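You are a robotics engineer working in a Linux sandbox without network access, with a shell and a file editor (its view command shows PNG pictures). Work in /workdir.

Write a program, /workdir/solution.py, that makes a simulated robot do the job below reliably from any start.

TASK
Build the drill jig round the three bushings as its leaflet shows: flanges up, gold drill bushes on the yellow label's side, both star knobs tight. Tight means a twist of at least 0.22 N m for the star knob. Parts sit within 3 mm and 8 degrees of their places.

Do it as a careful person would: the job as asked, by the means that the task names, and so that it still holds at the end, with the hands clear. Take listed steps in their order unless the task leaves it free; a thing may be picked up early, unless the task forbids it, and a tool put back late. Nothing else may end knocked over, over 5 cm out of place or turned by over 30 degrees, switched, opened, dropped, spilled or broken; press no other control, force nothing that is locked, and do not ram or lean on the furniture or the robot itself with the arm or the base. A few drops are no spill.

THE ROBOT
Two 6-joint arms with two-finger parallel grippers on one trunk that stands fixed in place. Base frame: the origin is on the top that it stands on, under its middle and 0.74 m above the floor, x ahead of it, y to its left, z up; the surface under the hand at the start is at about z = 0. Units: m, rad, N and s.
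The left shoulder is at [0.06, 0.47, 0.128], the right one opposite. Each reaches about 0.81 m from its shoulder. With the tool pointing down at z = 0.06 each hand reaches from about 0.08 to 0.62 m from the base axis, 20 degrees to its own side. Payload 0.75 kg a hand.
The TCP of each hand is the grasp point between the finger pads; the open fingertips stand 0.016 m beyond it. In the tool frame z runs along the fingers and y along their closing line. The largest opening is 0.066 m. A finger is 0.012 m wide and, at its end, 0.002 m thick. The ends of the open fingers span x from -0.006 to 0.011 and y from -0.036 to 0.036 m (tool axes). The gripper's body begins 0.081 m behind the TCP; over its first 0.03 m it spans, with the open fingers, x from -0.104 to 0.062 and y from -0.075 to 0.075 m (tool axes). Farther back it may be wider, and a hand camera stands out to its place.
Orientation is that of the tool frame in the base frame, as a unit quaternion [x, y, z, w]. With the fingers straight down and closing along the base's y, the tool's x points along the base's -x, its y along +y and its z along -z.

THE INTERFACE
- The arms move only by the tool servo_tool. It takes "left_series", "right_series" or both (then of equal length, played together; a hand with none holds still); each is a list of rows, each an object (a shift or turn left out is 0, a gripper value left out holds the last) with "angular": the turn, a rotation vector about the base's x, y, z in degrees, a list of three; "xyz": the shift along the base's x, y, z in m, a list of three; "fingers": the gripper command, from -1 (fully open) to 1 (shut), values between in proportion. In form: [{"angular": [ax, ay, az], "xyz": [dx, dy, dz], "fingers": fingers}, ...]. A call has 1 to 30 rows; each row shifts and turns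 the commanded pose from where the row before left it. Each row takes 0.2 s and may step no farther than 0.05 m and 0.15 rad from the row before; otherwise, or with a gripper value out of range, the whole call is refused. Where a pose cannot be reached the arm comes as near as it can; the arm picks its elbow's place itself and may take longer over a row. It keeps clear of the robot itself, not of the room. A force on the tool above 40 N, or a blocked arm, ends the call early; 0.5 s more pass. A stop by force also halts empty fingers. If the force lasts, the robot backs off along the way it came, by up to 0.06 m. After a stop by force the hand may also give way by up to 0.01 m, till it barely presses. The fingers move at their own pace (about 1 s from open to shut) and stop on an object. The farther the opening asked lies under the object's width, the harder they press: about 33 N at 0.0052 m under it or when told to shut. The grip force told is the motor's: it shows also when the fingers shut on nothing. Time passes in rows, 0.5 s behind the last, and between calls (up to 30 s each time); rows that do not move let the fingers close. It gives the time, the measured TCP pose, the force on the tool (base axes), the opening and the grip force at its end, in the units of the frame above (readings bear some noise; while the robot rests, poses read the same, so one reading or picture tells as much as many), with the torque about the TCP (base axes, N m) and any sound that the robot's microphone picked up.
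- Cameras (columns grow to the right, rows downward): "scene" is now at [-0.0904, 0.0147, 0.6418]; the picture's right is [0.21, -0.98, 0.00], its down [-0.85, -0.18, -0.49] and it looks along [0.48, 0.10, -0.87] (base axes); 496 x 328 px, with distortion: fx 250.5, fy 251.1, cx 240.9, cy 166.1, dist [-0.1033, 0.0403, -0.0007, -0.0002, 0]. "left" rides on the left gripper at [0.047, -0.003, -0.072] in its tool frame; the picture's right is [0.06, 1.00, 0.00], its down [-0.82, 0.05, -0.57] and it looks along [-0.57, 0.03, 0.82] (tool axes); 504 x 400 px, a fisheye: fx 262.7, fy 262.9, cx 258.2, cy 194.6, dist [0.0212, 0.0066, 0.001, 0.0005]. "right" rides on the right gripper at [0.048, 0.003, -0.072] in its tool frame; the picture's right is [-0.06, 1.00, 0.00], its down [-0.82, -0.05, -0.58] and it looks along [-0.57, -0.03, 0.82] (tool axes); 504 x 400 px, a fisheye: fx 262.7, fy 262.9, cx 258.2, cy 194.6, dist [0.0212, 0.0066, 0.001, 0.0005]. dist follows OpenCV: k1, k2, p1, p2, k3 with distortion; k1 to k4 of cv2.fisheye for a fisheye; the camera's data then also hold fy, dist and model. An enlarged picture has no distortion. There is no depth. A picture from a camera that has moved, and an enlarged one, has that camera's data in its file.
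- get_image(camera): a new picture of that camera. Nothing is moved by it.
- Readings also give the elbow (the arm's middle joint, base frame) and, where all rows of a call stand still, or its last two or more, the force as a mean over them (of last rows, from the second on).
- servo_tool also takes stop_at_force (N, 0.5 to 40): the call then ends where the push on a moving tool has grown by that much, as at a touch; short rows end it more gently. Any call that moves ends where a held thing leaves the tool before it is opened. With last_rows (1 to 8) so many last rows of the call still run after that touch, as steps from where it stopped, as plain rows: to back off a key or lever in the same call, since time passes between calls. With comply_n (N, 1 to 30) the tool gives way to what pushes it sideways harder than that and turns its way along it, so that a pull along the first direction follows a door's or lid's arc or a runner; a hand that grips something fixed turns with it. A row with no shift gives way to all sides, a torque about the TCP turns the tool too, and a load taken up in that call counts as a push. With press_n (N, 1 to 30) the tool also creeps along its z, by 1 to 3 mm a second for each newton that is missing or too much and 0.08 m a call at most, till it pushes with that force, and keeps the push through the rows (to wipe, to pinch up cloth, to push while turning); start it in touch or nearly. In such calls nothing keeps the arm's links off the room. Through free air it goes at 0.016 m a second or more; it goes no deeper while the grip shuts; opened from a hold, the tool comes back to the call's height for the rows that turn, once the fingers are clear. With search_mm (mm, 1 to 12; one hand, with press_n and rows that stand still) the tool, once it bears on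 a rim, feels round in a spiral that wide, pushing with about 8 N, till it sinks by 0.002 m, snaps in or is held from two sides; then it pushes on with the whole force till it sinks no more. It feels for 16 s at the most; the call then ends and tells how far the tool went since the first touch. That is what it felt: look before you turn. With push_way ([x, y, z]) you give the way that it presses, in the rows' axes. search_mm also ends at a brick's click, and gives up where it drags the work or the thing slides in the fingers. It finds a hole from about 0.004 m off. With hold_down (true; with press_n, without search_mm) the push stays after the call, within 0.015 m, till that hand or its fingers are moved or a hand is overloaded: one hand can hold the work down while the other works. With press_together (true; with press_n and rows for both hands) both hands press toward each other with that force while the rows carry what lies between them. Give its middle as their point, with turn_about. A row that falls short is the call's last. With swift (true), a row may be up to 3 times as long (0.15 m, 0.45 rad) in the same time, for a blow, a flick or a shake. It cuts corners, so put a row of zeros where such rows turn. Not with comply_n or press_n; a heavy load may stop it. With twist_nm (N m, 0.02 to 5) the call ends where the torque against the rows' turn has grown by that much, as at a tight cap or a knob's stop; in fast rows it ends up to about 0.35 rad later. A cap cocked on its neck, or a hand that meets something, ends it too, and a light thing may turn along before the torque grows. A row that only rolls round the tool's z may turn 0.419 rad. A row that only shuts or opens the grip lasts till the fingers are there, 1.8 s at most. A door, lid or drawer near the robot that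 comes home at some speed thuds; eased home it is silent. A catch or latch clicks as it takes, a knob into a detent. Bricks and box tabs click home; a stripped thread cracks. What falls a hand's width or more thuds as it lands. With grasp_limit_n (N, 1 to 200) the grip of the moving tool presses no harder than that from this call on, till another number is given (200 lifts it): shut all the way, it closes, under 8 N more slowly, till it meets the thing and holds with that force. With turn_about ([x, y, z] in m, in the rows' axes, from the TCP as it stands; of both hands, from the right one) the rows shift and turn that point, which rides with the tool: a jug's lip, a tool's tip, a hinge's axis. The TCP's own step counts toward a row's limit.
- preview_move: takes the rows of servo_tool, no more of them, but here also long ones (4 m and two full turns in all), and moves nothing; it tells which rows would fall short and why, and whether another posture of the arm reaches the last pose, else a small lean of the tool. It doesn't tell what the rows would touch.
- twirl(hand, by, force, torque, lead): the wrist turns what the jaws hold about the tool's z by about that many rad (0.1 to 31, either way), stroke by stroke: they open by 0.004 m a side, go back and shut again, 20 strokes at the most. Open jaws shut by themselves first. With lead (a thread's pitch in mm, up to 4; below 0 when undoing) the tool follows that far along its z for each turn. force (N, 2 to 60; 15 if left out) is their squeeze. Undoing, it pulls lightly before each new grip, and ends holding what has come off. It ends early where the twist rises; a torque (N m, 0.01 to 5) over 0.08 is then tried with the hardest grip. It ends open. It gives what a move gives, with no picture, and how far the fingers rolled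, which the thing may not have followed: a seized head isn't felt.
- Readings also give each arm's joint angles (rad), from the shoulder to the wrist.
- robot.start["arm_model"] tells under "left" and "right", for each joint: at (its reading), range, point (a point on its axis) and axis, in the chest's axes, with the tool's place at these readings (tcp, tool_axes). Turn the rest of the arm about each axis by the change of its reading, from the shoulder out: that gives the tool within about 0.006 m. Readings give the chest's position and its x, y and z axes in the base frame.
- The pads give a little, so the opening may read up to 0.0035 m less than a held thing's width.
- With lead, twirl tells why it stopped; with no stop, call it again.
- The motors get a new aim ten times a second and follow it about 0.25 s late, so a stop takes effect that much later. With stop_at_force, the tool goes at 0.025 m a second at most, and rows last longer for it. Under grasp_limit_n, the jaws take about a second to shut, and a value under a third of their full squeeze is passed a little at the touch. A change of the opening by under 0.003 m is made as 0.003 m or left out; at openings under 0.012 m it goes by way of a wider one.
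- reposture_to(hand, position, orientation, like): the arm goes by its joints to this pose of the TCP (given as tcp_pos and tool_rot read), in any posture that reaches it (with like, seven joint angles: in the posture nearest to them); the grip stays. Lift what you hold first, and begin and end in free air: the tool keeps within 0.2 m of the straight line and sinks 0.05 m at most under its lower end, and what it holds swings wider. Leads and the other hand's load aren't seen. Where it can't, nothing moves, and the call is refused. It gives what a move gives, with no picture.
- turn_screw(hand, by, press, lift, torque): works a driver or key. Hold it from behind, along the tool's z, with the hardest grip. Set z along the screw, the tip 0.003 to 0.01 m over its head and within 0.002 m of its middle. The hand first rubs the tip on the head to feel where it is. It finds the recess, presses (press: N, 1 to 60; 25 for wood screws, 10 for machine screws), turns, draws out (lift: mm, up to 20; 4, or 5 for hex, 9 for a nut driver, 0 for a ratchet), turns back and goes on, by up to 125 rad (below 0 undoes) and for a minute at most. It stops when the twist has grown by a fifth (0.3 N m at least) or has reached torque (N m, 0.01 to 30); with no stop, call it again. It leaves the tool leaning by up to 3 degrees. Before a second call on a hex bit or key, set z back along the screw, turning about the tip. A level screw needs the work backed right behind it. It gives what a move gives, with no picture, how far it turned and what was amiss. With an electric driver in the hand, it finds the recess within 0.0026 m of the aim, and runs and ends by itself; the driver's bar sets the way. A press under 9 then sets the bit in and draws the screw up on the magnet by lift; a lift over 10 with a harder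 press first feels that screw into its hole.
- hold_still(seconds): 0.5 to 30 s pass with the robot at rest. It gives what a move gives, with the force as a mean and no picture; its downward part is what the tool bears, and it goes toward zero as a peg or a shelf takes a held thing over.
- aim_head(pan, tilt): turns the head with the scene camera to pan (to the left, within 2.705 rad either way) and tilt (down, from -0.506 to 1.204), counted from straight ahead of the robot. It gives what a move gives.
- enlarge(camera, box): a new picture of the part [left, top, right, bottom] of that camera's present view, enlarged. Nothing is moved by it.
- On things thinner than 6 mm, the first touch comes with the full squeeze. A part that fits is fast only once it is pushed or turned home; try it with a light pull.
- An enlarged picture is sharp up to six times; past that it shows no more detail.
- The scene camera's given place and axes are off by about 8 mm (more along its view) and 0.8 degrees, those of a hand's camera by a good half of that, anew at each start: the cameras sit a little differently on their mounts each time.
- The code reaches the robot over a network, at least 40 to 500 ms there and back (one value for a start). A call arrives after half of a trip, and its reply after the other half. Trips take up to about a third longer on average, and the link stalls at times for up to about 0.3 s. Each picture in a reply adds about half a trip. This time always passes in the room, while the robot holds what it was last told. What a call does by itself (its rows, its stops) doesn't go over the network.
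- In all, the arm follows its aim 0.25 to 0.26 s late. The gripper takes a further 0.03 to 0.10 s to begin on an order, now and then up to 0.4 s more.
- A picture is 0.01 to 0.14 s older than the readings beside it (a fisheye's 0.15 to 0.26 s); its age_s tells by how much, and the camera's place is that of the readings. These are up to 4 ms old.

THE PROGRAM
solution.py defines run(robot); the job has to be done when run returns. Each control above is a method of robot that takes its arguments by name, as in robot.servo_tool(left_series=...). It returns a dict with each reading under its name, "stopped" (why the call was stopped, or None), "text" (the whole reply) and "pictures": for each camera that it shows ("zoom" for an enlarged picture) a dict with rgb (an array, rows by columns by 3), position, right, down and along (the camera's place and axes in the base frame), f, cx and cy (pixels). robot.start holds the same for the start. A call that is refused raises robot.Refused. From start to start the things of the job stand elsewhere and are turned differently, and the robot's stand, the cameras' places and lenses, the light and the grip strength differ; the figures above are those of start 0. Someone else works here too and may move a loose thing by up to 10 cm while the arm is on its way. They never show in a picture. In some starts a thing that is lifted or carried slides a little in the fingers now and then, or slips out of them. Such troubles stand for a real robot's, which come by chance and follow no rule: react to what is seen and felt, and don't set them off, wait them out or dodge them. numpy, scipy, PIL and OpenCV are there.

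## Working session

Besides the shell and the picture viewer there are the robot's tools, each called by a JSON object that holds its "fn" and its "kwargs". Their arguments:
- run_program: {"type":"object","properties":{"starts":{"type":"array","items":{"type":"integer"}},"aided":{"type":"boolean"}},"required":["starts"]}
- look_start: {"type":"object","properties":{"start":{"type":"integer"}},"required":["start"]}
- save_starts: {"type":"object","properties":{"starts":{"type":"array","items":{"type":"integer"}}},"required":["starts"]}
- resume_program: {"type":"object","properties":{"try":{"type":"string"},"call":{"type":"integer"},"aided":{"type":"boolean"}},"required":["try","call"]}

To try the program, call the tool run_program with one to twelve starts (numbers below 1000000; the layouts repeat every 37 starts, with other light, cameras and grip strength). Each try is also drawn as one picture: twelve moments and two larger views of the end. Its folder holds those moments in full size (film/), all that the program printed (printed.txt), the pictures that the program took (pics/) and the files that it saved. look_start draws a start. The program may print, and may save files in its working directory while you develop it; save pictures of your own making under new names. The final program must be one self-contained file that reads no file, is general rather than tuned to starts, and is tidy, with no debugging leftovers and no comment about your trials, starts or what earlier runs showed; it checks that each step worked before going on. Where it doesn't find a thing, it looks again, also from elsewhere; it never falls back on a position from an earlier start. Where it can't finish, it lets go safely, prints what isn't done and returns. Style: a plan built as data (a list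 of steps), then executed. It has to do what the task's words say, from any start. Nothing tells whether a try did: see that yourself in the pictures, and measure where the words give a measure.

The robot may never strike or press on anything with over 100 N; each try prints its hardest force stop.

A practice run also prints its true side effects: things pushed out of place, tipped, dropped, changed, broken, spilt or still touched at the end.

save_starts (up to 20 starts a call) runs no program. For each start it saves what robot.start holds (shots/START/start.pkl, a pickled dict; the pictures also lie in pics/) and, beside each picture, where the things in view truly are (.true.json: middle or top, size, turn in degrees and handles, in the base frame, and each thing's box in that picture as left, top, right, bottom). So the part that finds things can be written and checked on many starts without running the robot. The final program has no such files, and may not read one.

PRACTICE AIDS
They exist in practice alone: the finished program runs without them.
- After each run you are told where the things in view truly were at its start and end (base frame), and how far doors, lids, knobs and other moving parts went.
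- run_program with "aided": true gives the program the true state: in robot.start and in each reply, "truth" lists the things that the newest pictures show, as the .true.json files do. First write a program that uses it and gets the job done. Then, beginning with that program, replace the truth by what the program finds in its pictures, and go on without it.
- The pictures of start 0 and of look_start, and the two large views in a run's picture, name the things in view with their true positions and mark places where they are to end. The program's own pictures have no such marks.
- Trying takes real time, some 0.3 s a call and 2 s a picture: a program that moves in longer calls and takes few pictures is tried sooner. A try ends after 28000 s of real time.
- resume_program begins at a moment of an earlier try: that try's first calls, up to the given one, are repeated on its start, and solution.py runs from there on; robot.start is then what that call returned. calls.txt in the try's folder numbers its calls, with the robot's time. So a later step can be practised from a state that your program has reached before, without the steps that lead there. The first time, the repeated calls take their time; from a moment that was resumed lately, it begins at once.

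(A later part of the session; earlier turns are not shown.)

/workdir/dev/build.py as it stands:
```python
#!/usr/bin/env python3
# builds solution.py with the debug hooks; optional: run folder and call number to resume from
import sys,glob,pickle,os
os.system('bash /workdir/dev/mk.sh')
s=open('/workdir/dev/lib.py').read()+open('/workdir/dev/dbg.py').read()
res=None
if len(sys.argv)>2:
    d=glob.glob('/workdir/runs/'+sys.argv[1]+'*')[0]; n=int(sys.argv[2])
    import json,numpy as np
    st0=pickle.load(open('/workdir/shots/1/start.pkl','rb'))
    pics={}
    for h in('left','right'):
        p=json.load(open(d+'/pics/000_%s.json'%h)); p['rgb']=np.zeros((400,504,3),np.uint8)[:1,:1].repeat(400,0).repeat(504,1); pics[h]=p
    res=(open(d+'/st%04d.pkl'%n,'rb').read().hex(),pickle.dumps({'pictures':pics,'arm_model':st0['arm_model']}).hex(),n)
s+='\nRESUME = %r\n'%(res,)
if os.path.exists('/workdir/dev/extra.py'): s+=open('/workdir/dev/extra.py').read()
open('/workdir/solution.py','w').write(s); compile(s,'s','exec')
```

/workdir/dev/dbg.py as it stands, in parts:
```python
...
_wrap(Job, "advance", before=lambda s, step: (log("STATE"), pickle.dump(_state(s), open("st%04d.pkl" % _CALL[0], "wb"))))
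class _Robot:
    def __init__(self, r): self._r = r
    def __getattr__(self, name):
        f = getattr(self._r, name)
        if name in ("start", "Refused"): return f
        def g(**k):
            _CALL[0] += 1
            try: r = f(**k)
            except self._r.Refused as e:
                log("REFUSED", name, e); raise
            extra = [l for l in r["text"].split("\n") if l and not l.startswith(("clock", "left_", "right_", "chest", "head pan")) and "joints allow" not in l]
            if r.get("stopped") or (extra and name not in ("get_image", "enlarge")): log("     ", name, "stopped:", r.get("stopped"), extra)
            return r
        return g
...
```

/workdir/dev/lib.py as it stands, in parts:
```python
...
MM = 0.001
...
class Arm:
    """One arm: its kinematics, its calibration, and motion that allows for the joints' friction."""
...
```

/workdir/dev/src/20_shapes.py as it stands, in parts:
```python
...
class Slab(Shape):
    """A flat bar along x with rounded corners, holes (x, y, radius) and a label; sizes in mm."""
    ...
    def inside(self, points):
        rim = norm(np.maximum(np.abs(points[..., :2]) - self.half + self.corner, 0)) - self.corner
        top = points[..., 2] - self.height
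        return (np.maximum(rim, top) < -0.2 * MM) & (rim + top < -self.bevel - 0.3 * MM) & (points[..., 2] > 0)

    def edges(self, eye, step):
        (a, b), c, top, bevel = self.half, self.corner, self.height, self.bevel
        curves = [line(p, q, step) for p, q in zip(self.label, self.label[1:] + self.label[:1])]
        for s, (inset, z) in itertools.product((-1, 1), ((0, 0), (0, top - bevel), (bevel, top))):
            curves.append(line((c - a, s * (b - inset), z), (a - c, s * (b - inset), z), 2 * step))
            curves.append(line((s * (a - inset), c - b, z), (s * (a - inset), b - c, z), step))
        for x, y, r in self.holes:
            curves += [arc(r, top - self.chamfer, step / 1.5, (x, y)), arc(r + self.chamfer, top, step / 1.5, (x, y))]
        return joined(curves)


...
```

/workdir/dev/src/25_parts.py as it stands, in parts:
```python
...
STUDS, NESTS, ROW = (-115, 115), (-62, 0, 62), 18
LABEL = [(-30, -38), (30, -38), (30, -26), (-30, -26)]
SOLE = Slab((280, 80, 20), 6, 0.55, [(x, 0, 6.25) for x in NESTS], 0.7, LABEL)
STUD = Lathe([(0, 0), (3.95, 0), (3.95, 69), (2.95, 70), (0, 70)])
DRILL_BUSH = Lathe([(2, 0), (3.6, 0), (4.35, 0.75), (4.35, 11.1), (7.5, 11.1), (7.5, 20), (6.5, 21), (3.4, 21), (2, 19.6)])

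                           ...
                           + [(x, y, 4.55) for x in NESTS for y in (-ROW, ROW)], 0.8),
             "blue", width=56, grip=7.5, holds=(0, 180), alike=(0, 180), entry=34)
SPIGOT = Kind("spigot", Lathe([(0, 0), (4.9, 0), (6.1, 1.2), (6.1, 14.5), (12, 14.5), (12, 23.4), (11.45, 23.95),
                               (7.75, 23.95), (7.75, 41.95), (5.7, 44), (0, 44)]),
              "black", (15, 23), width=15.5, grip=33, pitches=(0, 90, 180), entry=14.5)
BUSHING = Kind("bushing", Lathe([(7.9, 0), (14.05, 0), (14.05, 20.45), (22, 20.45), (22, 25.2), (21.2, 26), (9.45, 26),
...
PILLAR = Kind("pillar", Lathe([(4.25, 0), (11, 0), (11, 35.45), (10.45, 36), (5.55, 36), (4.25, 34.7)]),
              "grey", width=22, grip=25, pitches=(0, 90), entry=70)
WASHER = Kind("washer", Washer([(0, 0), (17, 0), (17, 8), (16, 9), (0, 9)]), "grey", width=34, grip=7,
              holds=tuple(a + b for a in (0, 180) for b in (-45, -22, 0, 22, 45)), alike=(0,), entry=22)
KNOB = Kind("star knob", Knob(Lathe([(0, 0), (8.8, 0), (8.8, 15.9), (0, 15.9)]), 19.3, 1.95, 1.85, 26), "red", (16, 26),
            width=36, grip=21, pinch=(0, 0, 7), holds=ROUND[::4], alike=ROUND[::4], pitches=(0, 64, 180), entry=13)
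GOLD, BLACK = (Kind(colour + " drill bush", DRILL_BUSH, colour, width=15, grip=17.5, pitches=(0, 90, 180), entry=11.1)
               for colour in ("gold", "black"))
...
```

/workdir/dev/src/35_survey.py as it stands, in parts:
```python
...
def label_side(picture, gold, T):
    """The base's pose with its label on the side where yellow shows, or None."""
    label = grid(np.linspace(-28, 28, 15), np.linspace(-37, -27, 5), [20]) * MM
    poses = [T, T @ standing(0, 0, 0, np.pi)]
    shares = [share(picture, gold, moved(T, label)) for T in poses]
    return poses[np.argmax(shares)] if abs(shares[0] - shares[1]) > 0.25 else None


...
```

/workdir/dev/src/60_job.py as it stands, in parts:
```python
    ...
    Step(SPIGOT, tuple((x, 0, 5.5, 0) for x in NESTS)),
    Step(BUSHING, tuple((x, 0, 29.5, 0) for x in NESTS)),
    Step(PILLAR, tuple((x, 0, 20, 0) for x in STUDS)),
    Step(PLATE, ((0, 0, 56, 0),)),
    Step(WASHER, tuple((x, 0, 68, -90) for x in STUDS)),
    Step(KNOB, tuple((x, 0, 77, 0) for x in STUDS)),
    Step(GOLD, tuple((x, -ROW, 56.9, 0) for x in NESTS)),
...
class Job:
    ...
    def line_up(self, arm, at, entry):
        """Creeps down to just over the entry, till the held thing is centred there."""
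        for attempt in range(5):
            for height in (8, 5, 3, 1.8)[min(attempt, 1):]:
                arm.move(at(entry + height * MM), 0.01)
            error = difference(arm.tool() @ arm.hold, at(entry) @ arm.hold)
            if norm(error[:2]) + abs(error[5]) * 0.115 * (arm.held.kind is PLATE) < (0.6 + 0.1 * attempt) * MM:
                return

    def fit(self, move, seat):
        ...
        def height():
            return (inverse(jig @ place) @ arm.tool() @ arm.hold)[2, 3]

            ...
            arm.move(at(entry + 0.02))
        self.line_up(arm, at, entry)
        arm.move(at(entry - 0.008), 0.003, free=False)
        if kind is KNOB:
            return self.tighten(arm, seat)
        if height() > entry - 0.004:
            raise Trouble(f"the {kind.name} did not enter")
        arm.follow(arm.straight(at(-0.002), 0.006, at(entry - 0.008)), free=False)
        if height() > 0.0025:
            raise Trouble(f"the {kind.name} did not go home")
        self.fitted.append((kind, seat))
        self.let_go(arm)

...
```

View /workdir/m.png

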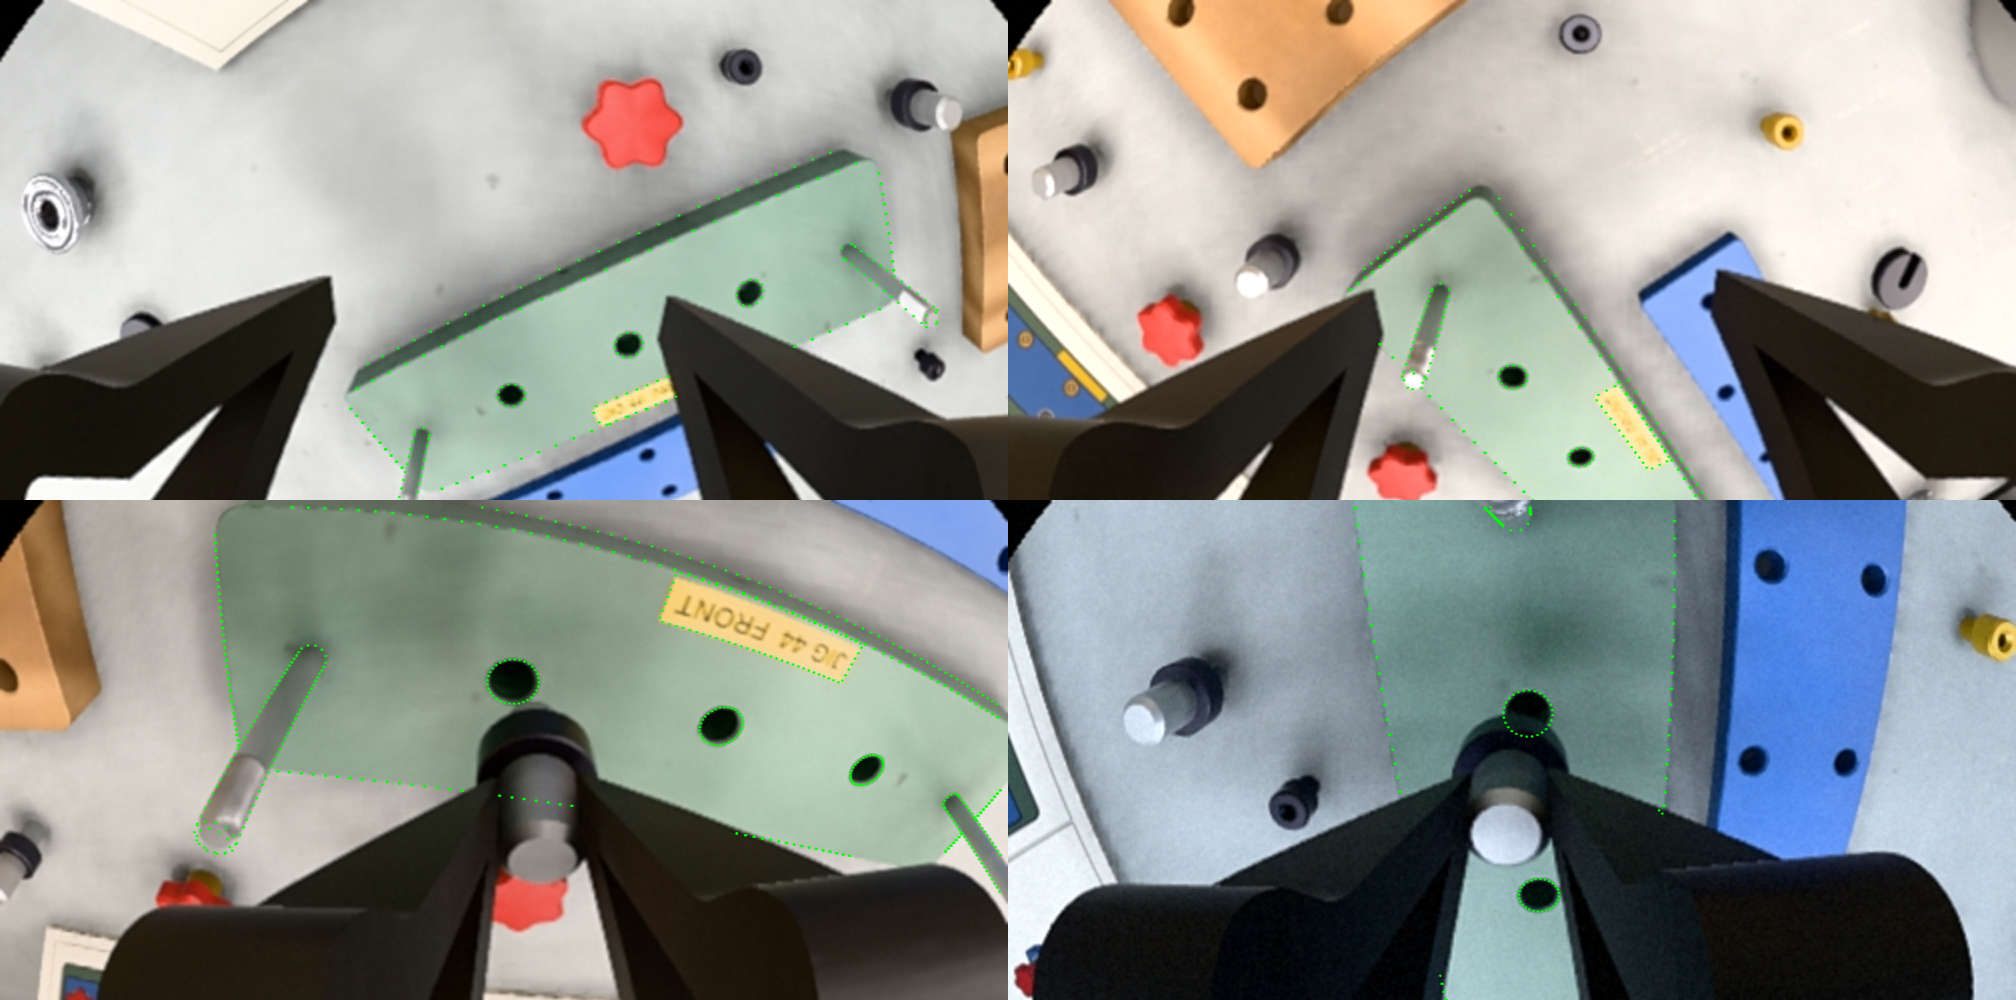

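```bash
cd /workdir/dev; python3 - <<'E'
s=open('src/25_parts.py').read()
s=s.replace("LABEL = [(-30, -38), (30, -38), (30, -26), (-30, -26)]","LABEL = [(-30.2, -39.1), (30.2, -39.1), (30.2, -25.5), (-30.2, -25.5)]")
s=s.replace("Slab((280, 80, 20), 6, 0.55, [(x, 0, 6.25) for x in NESTS], 0.7, LABEL)","Slab((280, 80, 24), 6, 0.45, [(x, 0, 6.15) for x in NESTS], 0.6, LABEL)")
s=s.replace("(3.95, 0), (3.95, 69), (2.95, 70), (0, 70)","(3.9, 0), (3.9, 65.2), (3.1, 66), (0, 66)")
s=s.replace("(6.1, 14.5), (12, 14.5)","(6.1, 14), (11.5, 14), (12, 14.5)").replace("entry=14.5","entry=14").replace("entry=70","entry=66").replace("entry=34","entry=30").replace("entry=22","entry=18").replace("entry=13","entry=9").replace("entry=11.1","entry=11").replace("4.35, 11.1), (7.5, 11.1)","4.35, 11), (7.5, 11)")
open('src/25_parts.py','w').write(s)
s=open('src/20_shapes.py').read()
s=s.replace("((0, 0), (0, top - bevel), (bevel, top))","((0, 2 * bevel), (0.75 * bevel, top - 0.25 * bevel))")
s=s.replace("(np.maximum(rim, top) < -0.2 * MM) & (rim + top < -self.bevel - 0.3 * MM)","(np.maximum(rim, top) < -0.2 * MM) & (rim + top < -self.bevel - 0.3 * MM)")
open('src/20_shapes.py','w').write(s)
s=open('src/35_survey.py').read()
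s=s.replace("np.linspace(-37, -27, 5), [20])","np.linspace(-37, -27, 5), [24])")
open('src/35_survey.py','w').write(s)
s=open('src/60_job.py').read()
for a,b in(("5.5, 0)","10, 0)"),("29.5, 0)","34, 0)"),("0, 20, 0)","0, 24, 0)"),("0, 56, 0)","0, 60, 0)"),("68, -90","72, -90"),("0, 77, 0)","0, 81, 0)"),("56.9","61")): s=s.replace(a,b)
s=s.replace("(0.6 + 0.1 * attempt) * MM","(0.8 + 0.1 * attempt) * MM").replace("if height() > 0.0025:","if height() > 0.0035:")
open('src/60_job.py','w').write(s)
s=open('dbg.py').read()
s=s.replace('class _Robot:','''_MOVES = []
_follow = Arm.follow
def _follow2(self, path, free=True):
    q0, a0, b0, w0 = self.q.copy(), self.aim, self.bias.copy(), self.way.copy()
    try: _follow(self, path, free)
    finally:
        _MOVES.append(dict(call=_CALL[0], side=self.side, q0=q0, aim0=a0, bias=b0, way0=w0, path=np.array(path), way=self.way.copy(), aim=self.aim, q=self.q.copy(), free=free, held=self.held and self.held.kind.name, t=self.reply["clock"]))
        pickle.dump(_MOVES, open("moves.pkl", "wb"))
Arm.follow = _follow2
class _Robot:''')
open('dbg.py','w').write(s)
E
python3 build.py
```

```text
(no output)
```

{"fn": "run_program", "kwargs": {"starts": [5,13]}}

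```text
start 5: the program ran to its end; ended at 150 s after 65 calls; force stops 0; side effects: dj spigot0 is still touched; dj spigot0 does not stay where it was left; picture: runs/015_start5/film.png
truly, at the start (base frame, m): jig base middle [0.335, -0.02, 0.045], turned -90.0 degrees; locating spigot middle [0.078, -0.12, 0.022], turned 74.0 degrees; undrilled bushing middle [0.457, 0.036, 0.013], turned 101.0 degrees; gold drill bush middle [0.285, -0.448, 0.011], turned 26.0 degrees; black drill bush middle [0.421, -0.353, 0.011], turned -19.0 degrees; locating spigot middle [0.441, -0.1, 0.022], turned -43.0 degrees; undrilled bushing middle [0.206, 0.387, 0.013], turned -57.0 degrees; gold drill bush middle [0.46, -0.314, 0.011], turned 105.0 degrees; black drill bush middle [0.422, -0.263, 0.011], turned 42.0 degrees; locating spigot middle [0.056, -0.291, 0.022], turned 53.0 degrees; undrilled bushing middle [0.186, 0.166, 0.013], turned -12.0 degrees; gold drill bush middle [0.175, -0.113, 0.011], turned -161.0 degrees; black drill bush middle [0.415, -0.056, 0.011], turned -176.0 degrees; bush plate middle [0.245, -0.061, 0.006], turned -90.0 degrees; spacer pillar middle [0.088, 0.267, 0.018], turned 151.0 degrees; slotted washer middle [0.074, 0.158, 0.005], turned 175.0 degrees
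truly, at the end (base frame, m): jig base middle [0.335, -0.02, 0.045], turned -90.0 degrees; locating spigot middle [0.336, -0.081, 0.044], turned 57.0 degrees; undrilled bushing middle [0.457, 0.036, 0.013], turned 101.0 degrees; gold drill bush middle [0.285, -0.448, 0.011], turned 26.0 degrees; black drill bush middle [0.421, -0.353, 0.011], turned -19.0 degrees; locating spigot middle [0.441, -0.1, 0.022], turned -43.0 degrees; undrilled bushing middle [0.206, 0.387, 0.013], turned -57.0 degrees; gold drill bush middle [0.46, -0.314, 0.011], turned 105.0 degrees; black drill bush middle [0.422, -0.263, 0.011], turned 42.0 degrees; locating spigot middle [0.056, -0.291, 0.022], turned 53.0 degrees; undrilled bushing middle [0.186, 0.166, 0.013], turned -12.0 degrees; gold drill bush middle [0.175, -0.113, 0.011], turned -161.0 degrees; black drill bush middle [0.415, -0.056, 0.011], turned -176.0 degrees; bush plate middle [0.245, -0.061, 0.006], turned -90.0 degrees; spacer pillar middle [0.088, 0.267, 0.018], turned 151.0 degrees; slotted washer middle [0.074, 0.158, 0.005], turned 175.0 degrees
EXC Trouble('the spigot did not enter')
fitted 0 real 137 s

start 13: the program ran to its end; ended at 287 s after 157 calls; force stops 0; side effects: none; picture: runs/015_start13/film.png
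truly, at the start (base frame, m): jig base middle [0.335, 0.08, 0.045], turned -90.0 degrees; locating spigot middle [0.44, -0.199, 0.022], turned -12.0 degrees; undrilled bushing middle [0.482, 0.434, 0.013], turned -156.0 degrees; gold drill bush middle [0.157, 0.108, 0.011], turned -91.0 degrees; black drill bush middle [0.43, -0.013, 0.011], turned 179.0 degrees; locating spigot middle [0.191, -0.277, 0.022], turned 15.0 degrees; undrilled bushing middle [0.147, 0.311, 0.013], turned 72.0 degrees; gold drill bush middle [0.429, -0.265, 0.011], turned 81.0 degrees; black drill bush middle [0.299, -0.343, 0.011], turned -10.0 degrees; locating spigot middle [0.389, -0.092, 0.022], turned 36.0 degrees; undrilled bushing middle [0.547, 0.299, 0.013], turned -155.0 degrees; gold drill bush middle [0.176, -0.015, 0.011], turned -90.0 degrees; black drill bush middle [0.23, -0.089, 0.011], turned -149.0 degrees; bush plate middle [0.23, 0.157, 0.006], turned -85.0 degrees; spacer pillar middle [0.283, 0.463, 0.018], turned -35.0 degrees; slotted washer middle [0.137, 0.093, 0.005], turned -45.0 degrees
truly, at the end (base frame, m): jig base middle [0.335, 0.08, 0.045], turned -90.0 degrees; locating spigot middle [0.335, 0.08, 0.032], turned 19.0 degrees; undrilled bushing middle [0.335, 0.143, 0.047], turned 159.0 degrees; gold drill bush middle [0.157, 0.108, 0.011], turned -91.0 degrees; black drill bush middle [0.43, -0.013, 0.011], turned 179.0 degrees; locating spigot middle [0.335, 0.142, 0.032], turned 60.0 degrees; undrilled bushing middle [0.147, 0.311, 0.013], turned 72.0 degrees; gold drill bush middle [0.429, -0.265, 0.011], turned 81.0 degrees; black drill bush middle [0.299, -0.343, 0.011], turned -10.0 degrees; locating spigot middle [0.335, 0.018, 0.032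], turned 35.0 degrees; undrilled bushing middle [0.488, 0.29, 0.013], turned -159.0 degrees; gold drill bush middle [0.176, -0.015, 0.011], turned -90.0 degrees; black drill bush middle [0.23, -0.089, 0.011], turned -149.0 degrees; bush plate middle [0.23, 0.157, 0.006], turned -85.0 degrees; spacer pillar middle [0.283, 0.463, 0.018], turned -35.0 degrees; slotted washer middle [0.137, 0.093, 0.005], turned -45.0 degrees
EXC Trouble('the fingers missed the bushing')
fitted 4 real 316 s
```

```bash
cd /workdir/dev; ls; ls src; wc -l src/*; cat src/10_geometry* src/20_shapes* src/25_parts*
```

```text
a.txt
a1.py
a2.py
a3.py
a4.py
b.txt
base0.py
build.py
dbg.py
f1.py
f2.py
g1.py
g2.py
g3.py
g4.py
kin0.py
l1.py
l2.py
lib.py
mk.sh
mos.py
p1.py
poses005.pkl
prof.py
s1.py
s2.py
s3.py
s4.py
src
t1.py
util.py
v1.py
v2.py
vis0.py
10_geometry.py
20_shapes.py
25_parts.py
30_vision.py
35_survey.py
40_arm.py
45_calibration.py
50_planner.py
60_job.py
   80 src/10_geometry.py
  216 src/20_shapes.py
  103 src/25_parts.py
  186 src/30_vision.py
  162 src/35_survey.py
  216 src/40_arm.py
   56 src/45_calibration.py
  143 src/50_planner.py
  356 src/60_job.py
 1518 total
"""Builds the drill jig round the three bushings, step by step as its leaflet shows."""
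import itertools
from dataclasses import dataclass, field
from functools import cached_property, lru_cache

import cv2
import numpy as np
from scipy.optimize import least_squares
from scipy.spatial import ConvexHull, cKDTree
from scipy.spatial.transform import Rotation

MM = 0.001
UP = np.array([0.0, 0.0, 1.0])


# ---------------------------------------------------------------- rigid motions (4 x 4 matrices)

def pose(place=(0, 0, 0), turn=(0, 0, 0)):
    """A rigid motion from a place and a rotation vector or matrix."""
    T = np.eye(4)
    turn = np.asarray(turn, float)
    T[:3, :3] = turn if turn.ndim == 2 else cv2.Rodrigues(turn)[0]
    T[:3, 3] = place
    return T


def standing(x, y, z=0.0, yaw=0.0):
    return pose((x, y, z), (0, 0, yaw))


def inverse(T):
    return pose(-T[:3, :3].T @ T[:3, 3], T[:3, :3].T)


def moved(T, points):
    return np.asarray(points) @ T[:3, :3].T + T[:3, 3]


def shifted(T, shift):
    return pose(T[:3, 3] + shift, T[:3, :3])


def nudged(T, change):
    """The pose after a shift and a turn about its own origin, both in base axes."""
    return pose(T[:3, 3] + change[:3], pose(turn=change[3:])[:3, :3] @ T[:3, :3])


def rotvec(matrix):
    return Rotation.from_matrix(matrix[:3, :3]).as_rotvec()


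def difference(A, B):
    """Shift and turn, in base axes, that take pose B to pose A."""
    return np.r_[A[:3, 3] - B[:3, 3], rotvec(A[:3, :3] @ B[:3, :3].T)]


def yaw_of(T):
    return np.arctan2(T[1, 0], T[0, 0])


def lean_of(T):
    return np.arccos(np.clip(T[2, 2], -1, 1))


def wrapped(angle, period=2 * np.pi):
    return (angle + period / 2) % period - period / 2


def unit(v):
    return v / np.maximum(np.linalg.norm(v, axis=-1, keepdims=True), 1e-12)


def norm(v):
    return np.linalg.norm(v, axis=-1)


def slopes(function, x, step=1e-6):
    """The Jacobian of a function at x."""
    at = function(x)
    return np.stack([(function(x + step * e) - at) / step for e in np.eye(len(x))], 1)


# ---------------------------------------------------------------- shapes

def arc(radius, z, step, centre=(0, 0), span=(0, 2 * np.pi)):
    """Points and tangents along a level arc."""
    n = max(3, int(radius * (span[1] - span[0]) / step))
    a = span[0] + (np.arange(n) + 0.5) / n * (span[1] - span[0])
    return (np.c_[centre[0] + radius * np.cos(a), centre[1] + radius * np.sin(a), np.full(n, z)],
            np.c_[-np.sin(a), np.cos(a), np.zeros(n)])


def line(a, b, step):
    """Points and tangents along a straight edge."""
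    a, b = np.asarray(a, float), np.asarray(b, float)
    n = max(1, int(norm(b - a) / step))
    return a + (np.arange(n)[:, None] + 0.5) / n * (b - a), np.tile(unit(b - a), (n, 1))


def joined(curves):
    return tuple(np.vstack([np.zeros((0, 3))] + [curve[k] for curve in curves]) for k in (0, 1))


def grid(*axes):
    return np.stack(np.meshgrid(*axes, indexing="ij"), -1).reshape(-1, len(axes))


class Shape:
    """A solid within the box low..high, with the methods inside(points) and edges(eye, step)."""

    @property
    def middle(self):
        return (self.low + self.high) / 2

    @cached_property
    def skin(self):
        """Points spread just under the surface."""
        cell = max(0.7 * MM, (self.high - self.low).max() / 50)
        points = grid(*(np.linspace(a + 0.3 * MM, b - 0.3 * MM, int((b - a) / cell) + 2)
                        for a, b in zip(self.low, self.high)))
        points = points[self.inside(points)]
        return points[~self.inside(points[:, None] + cell * np.r_[np.eye(3), -np.eye(3)]).all(1)]

    @cached_property
    def cloud(self):
        """The skin, thinned out."""
        return self.skin[np.unique(np.round(self.skin / (3 * MM)), axis=0, return_index=True)[1]]

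    @cached_property
    def bounds(self):
        return grid(*zip(self.low, self.high))

    def hides(self, points, eye):
        """Which of the points are hidden from the eye by this solid."""
        way = unit(eye - points) + 1e-9
        a, b = (self.low - points) / way, (self.high - points) / way
        enter = np.maximum(np.minimum(a, b).max(1), 0)
        leave = np.maximum(a, b).min(1)
        hidden = leave > enter
        part = np.linspace(0.1, 1, 40) ** 2
        along = enter[hidden, None] + (leave - enter)[hidden, None] * part
        hidden[hidden] = self.inside(points[hidden, None] + along[..., None] * way[hidden, None]).any(1)
        return hidden


class Lathe(Shape):
    """A solid of revolution about z, from its outline of (radius, height) in mm."""
    CELL = 0.1 * MM

    def __init__(self, outline):
        self.outline = np.array(outline, float) * MM
        self.radius, self.height = self.outline.max(0)
        self.low = np.array([-self.radius, -self.radius, 0])
        self.high = np.array([self.radius, self.radius, self.height])
        cells = np.round(self.outline / self.CELL).astype(np.int32) + [0, 3]
        solid = cv2.fillPoly(np.zeros(cells.max(0)[::-1] + 4, np.uint8), [cells], 1)
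        self.section = cv2.erode(solid, np.ones((5, 5))) > 0

    def inside(self, points):
        rows, columns = self.section.shape
        row = np.clip(points[..., 2] / self.CELL + 3.5, 0, rows - 1).astype(int)
        column = np.minimum(np.hypot(points[..., 0], points[..., 1]) / self.CELL + 0.5, columns - 1)
        return self.section[row, column.astype(int)]

    def edges(self, eye, step):
        curves = [arc(r, z, step) for r, z in self.outline if r > 0]
        distance, bearing = np.hypot(eye[0], eye[1]), np.arctan2(eye[1], eye[0])
        for (r0, z0), (r1, z1) in zip(self.outline, self.outline[1:]):
            if z1 - z0 > 3 * MM and r0 == r1 and distance > r0:
                for a in bearing + np.array([-1, 1]) * np.arccos(r0 / distance):
                    x, y = r0 * np.cos(a), r0 * np.sin(a)
                    curves.append(line((x, y, z0), (x, y, z1), step))
        return joined(curves)


class Washer(Lathe):
    """A disc with a slot that opens towards +x."""
    SLOT = 4.6 * MM

    def in_slot(self, points, margin):
        return np.hypot(np.minimum(points[..., 0], 0), points[..., 1]) < self.SLOT + margin

    def inside(self, points):
        return super().inside(points) & ~self.in_slot(points, 0.2 * MM)

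    def edges(self, eye, step):
        points, tangents = super().edges(eye, step)
        keep = ~self.in_slot(points, 0)
        curves = [(points[keep], tangents[keep])]
        mouth = np.sqrt(self.radius ** 2 - self.SLOT ** 2)
        for z in (0, self.height):
            curves.append(arc(self.SLOT, z, step, span=(np.pi / 2, 3 * np.pi / 2)))
            curves += [line((0, y, z), (mouth, y, z), step) for y in (-self.SLOT, self.SLOT)]
        curves += [line((mouth, y, 0), (mouth, y, self.height), step) for y in (-self.SLOT, self.SLOT)]
        return joined(curves)


class Knob(Shape):
    """A six-lobed star, with one lobe towards +x, on a round hub."""

    def __init__(self, hub, radius, wave, bevel, height):
        self.hub, self.radius, self.wave = hub, radius * MM, wave * MM
        self.bevel, self.height = bevel * MM, height * MM
        self.low = np.array([-self.radius, -self.radius, 0])
        self.high = np.array([self.radius, self.radius, self.height])

    def rim(self, angle):
        return self.radius - self.wave * (1 - np.cos(6 * angle))

    def inside(self, points):
        x, y, z = np.moveaxis(points, -1, 0)
        gap = self.rim(np.arctan2(y, x)) - np.hypot(x, y)
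        star = ((np.minimum(gap, self.height - z) > 0.2 * MM) & (z > self.hub.height + 0.2 * MM)
                & (gap + self.height - z > self.bevel + 0.3 * MM))
        return star | self.hub.inside(points)

    def edges(self, eye, step):
        a = np.linspace(0, 2 * np.pi, int(7 * self.radius / step), endpoint=False)
        curves = [self.hub.edges(eye, step)]
        for inset, z in ((0, self.hub.height), (0, self.height - self.bevel), (self.bevel, self.height)):
            r = self.rim(a) - inset
            points = np.c_[r * np.cos(a), r * np.sin(a), np.full(len(a), z)]
            curves.append((points, unit(np.roll(points, -1, 0) - np.roll(points, 1, 0))))
        return joined(curves)


class Slab(Shape):
    """A flat bar along x with rounded corners, holes (x, y, radius) and a label; sizes in mm."""

    def __init__(self, size, corner, bevel, holes, chamfer, label=()):
        self.half = np.array(size[:2]) * MM / 2
        self.height, self.corner, self.bevel = size[2] * MM, corner * MM, bevel * MM
        self.holes, self.chamfer = np.array(holes) * MM, chamfer * MM
        self.label = [np.array([x * MM, y * MM, self.height]) for x, y in label]
        self.low, self.high = np.r_[-self.half, 0], np.r_[self.half, self.height]

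    def inside(self, points):
        rim = norm(np.maximum(np.abs(points[..., :2]) - self.half + self.corner, 0)) - self.corner
        top = points[..., 2] - self.height
        return (np.maximum(rim, top) < -0.2 * MM) & (rim + top < -self.bevel - 0.3 * MM) & (points[..., 2] > 0)

    def edges(self, eye, step):
        (a, b), c, top, bevel = self.half, self.corner, self.height, self.bevel
        curves = [line(p, q, step) for p, q in zip(self.label, self.label[1:] + self.label[:1])]
        for s, (inset, z) in itertools.product((-1, 1), ((0, 2 * bevel), (0.75 * bevel, top - 0.25 * bevel))):
            curves.append(line((c - a, s * (b - inset), z), (a - c, s * (b - inset), z), 2 * step))
            curves.append(line((s * (a - inset), c - b, z), (s * (a - inset), b - c, z), step))
        for x, y, r in self.holes:
            curves += [arc(r, top - self.chamfer, step / 1.5, (x, y)), arc(r + self.chamfer, top, step / 1.5, (x, y))]
        return joined(curves)


class Hull(Shape):
    """The convex solid round some corners, with a list of straight edges to look for; in mm."""

    def __init__(self, corners, lines=()):
        self.corners, self.lines = np.array(corners) * MM, np.array(lines) * MM
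        self.low, self.high = self.corners.min(0), self.corners.max(0)
        self.faces = np.unique(ConvexHull(self.corners).equations.round(7), axis=0)

    def distance(self, points):
        """At least how far outside the points lie."""
        return (points @ self.faces[:, :3].T + self.faces[:, 3]).max(-1)

    def inside(self, points):
        return self.distance(points) < 0

    def hides(self, points, eye):
        here = points @ self.faces[:, :3].T + self.faces[:, 3] + 0.5 * MM
        there = self.faces[:, :3] @ eye + self.faces[:, 3] + 0.5 * MM
        crossing = here / np.where(here == there, 1e-12, here - there)
        enter = np.where(here > 0, np.where(there < 0, crossing, 2), 0).max(1)
        return enter < np.where((here <= 0) & (there > 0), crossing, 1).min(1)

    def edges(self, eye, step):
        return joined([line(a, b, step) for a, b in self.lines])


class Group(Shape):
    """Several shapes, each with its pose in a common frame."""

    def __init__(self, members):
        self.members = [(shape, T, inverse(T)) for shape, T in members]
        corners = np.vstack([moved(T, shape.bounds) for shape, T in members])
        self.low, self.high = corners.min(0), corners.max(0)

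    @cached_property
    def skin(self):
        return np.vstack([moved(T, shape.skin) for shape, T, _ in self.members])

    def hides(self, points, eye):
        return np.any([shape.hides(moved(back, points), moved(back, eye)) for shape, _, back in self.members], 0)

    def edges(self, eye, step):
        curves = [(shape.edges(moved(back, eye), step), T) for shape, T, back in self.members]
        return joined([(moved(T, points), tangents @ T[:3, :3].T) for (points, tangents), T in curves])


# ---------------------------------------------------------------- the things on the bench (mm)

ROUND = tuple(range(0, 360, 15))


@dataclass(frozen=True, eq=False)
class Kind:
    """A kind of thing. Its frame has z up from its foot."""
    name: str
    shape: Shape
    colour: str
    painted: tuple = (0, 99)   # heights between which it has that colour
    width: float = 0           # between the fingers that hold it
    grip: float = 0            # height at which they hold it
    pinch: tuple = (3.5, 0, 12)  # where in the tool's frame that point then lies
    holds: tuple = ROUND       # yaws of the hand to the thing, in degrees, at which they can
    alike: tuple = ROUND       # yaws at which it looks the same
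    pitches: tuple = (0,)      # leans, in degrees, at which it can rest
    entry: float = 0           # how far over its seat it begins to engage


@dataclass(eq=False)
class Thing:
    kind: Kind
    T: np.ndarray
    score: float = 0.0

    @property
    def middle(self):
        return moved(self.T, self.kind.shape.middle)


def box(xs, ys, zs):
    return grid(xs, ys, zs).tolist()


def leaflet_shape():
    """A folded card whose front rises from the y axis and leans towards +x."""
    def spot(across, up):
        return up * np.sin(0.55), across, up * np.cos(0.55)
    corners = [spot(y, up) for y in (-212, 212) for up in (0, 300)] + [(310, -212, 0), (310, 212, 0)]
    lines = [(spot(y, 0), spot(y, 300)) for y in (-212, 212)] + [(spot(-212, up), spot(212, up)) for up in (0, 300)]
    return Hull(corners, lines)


STUDS, NESTS, ROW = (-115, 115), (-62, 0, 62), 18
LABEL = [(-30.2, -39.1), (30.2, -39.1), (30.2, -25.5), (-30.2, -25.5)]
SOLE = Slab((280, 80, 24), 6, 0.45, [(x, 0, 6.15) for x in NESTS], 0.6, LABEL)
STUD = Lathe([(0, 0), (3.9, 0), (3.9, 65.2), (3.1, 66), (0, 66)])
DRILL_BUSH = Lathe([(2, 0), (3.6, 0), (4.35, 0.75), (4.35, 11), (7.5, 11), (7.5, 20), (6.5, 21), (3.4, 21), (2, 19.6)])

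BASE = Kind("base", Group([(SOLE, pose())] + [(STUD, standing(x * MM, 0, SOLE.height)) for x in STUDS]), "green")
RACK = Kind("rack", Slab((150, 140, 22), 6, 1, [(x, y, 5.3) for x in (-50, 0, 50) for y in (-47.5, 0, 47.5)], 1), "wood")
LEAFLET = Kind("leaflet", leaflet_shape(), "blue")
PLATE = Kind("plate", Slab((270, 56, 12), 3, 0.5, [(x, 0, 4.3) for x in STUDS]
                           + [(x, y, 4.55) for x in NESTS for y in (-ROW, ROW)], 0.8),
             "blue", width=56, grip=7.5, holds=(0, 180), alike=(0, 180), entry=30)
SPIGOT = Kind("spigot", Lathe([(0, 0), (4.9, 0), (6.1, 1.2), (6.1, 14), (11.5, 14), (12, 14.5), (12, 23.4), (11.45, 23.95),
                               (7.75, 23.95), (7.75, 41.95), (5.7, 44), (0, 44)]),
              "black", (15, 23), width=15.5, grip=33, pitches=(0, 90, 180), entry=14)
BUSHING = Kind("bushing", Lathe([(7.9, 0), (14.05, 0), (14.05, 20.45), (22, 20.45), (22, 25.2), (21.2, 26), (9.45, 26),
                                 (7.9, 24.45)]), "grey", width=44, grip=21, pitches=(0, 69, 180), entry=20)
PILLAR = Kind("pillar", Lathe([(4.25, 0), (11, 0), (11, 35.45), (10.45, 36), (5.55, 36), (4.25, 34.7)]),
              "grey", width=22, grip=25, pitches=(0, 90), entry=66)
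WASHER = Kind("washer", Washer([(0, 0), (17, 0), (17, 8), (16, 9), (0, 9)]), "grey", width=34, grip=7,
              holds=tuple(a + b for a in (0, 180) for b in (-45, -22, 0, 22, 45)), alike=(0,), entry=18)
KNOB = Kind("star knob", Knob(Lathe([(0, 0), (8.8, 0), (8.8, 15.9), (0, 15.9)]), 19.3, 1.95, 1.85, 26), "red", (16, 26),
            width=36, grip=21, pinch=(0, 0, 7), holds=ROUND[::4], alike=ROUND[::4], pitches=(0, 64, 180), entry=9)
GOLD, BLACK = (Kind(colour + " drill bush", DRILL_BUSH, colour, width=15, grip=17.5, pitches=(0, 90, 180), entry=11)
               for colour in ("gold", "black"))
SMALL = (SPIGOT, BUSHING, PILLAR, WASHER, KNOB, GOLD, BLACK)


def post(radius, height, lean=0):
    return Hull([(x + lean * z, y, z) for x, y, _ in arc(radius, 0, radius / 2)[0] for z in (0, height)])


POLE = Group([(post(60, 40), pose()), (post(28, 450, -0.25), pose())])
ARM_FOOT = Group([(post(112, 22), pose()), (post(75, 170), pose())])


# ---------------------------------------------------------------- the gripper (mm, in the tool's frame)

OPENING = 66 * MM
HAND = [Hull(box((-35, 35), (-78, 78), (-125, -75))),
        Hull(box((-104, 0), (-35, 35), [-81]) + box((-125, 0), (-35, 35), (-160, -111))),
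        Hull(box((0, 60), (-20, 20), [-62]) + box((0, 75), (-20, 20), (-120, -85))), Hull(box((-42, 42), (-42, 42), (-240, -120)))]


@lru_cache(maxsize=None)
def fingers(narrow, wide):
    """The room that the fingers sweep between two openings."""
    hulls = []
    for s in (-1, 1):
        def section(xs, inner, outer, z):
            return box(xs, (s * (narrow / 2 + inner), s * (wide / 2 + outer)), [z])
        tip, waist = section((-0.5, 9.5), 0, 0.53, 16.9), section((-17.6, 19.06), 4.73, 20.6, -30)
        shin = np.add(0.32 * np.array(tip[3]), 0.68 * np.array(waist[3]))
        hulls.append(Hull(tip + waist, [(tip[0], tip[2]), (tip[0], waist[0]), (tip[3], shin)]))
        hulls.append(Hull(waist + section((-27, 29), 6, 27, -45) + section((-27, 29), 7.5, 27, -75)))
    return Group([(hull, pose()) for hull in hulls])
```

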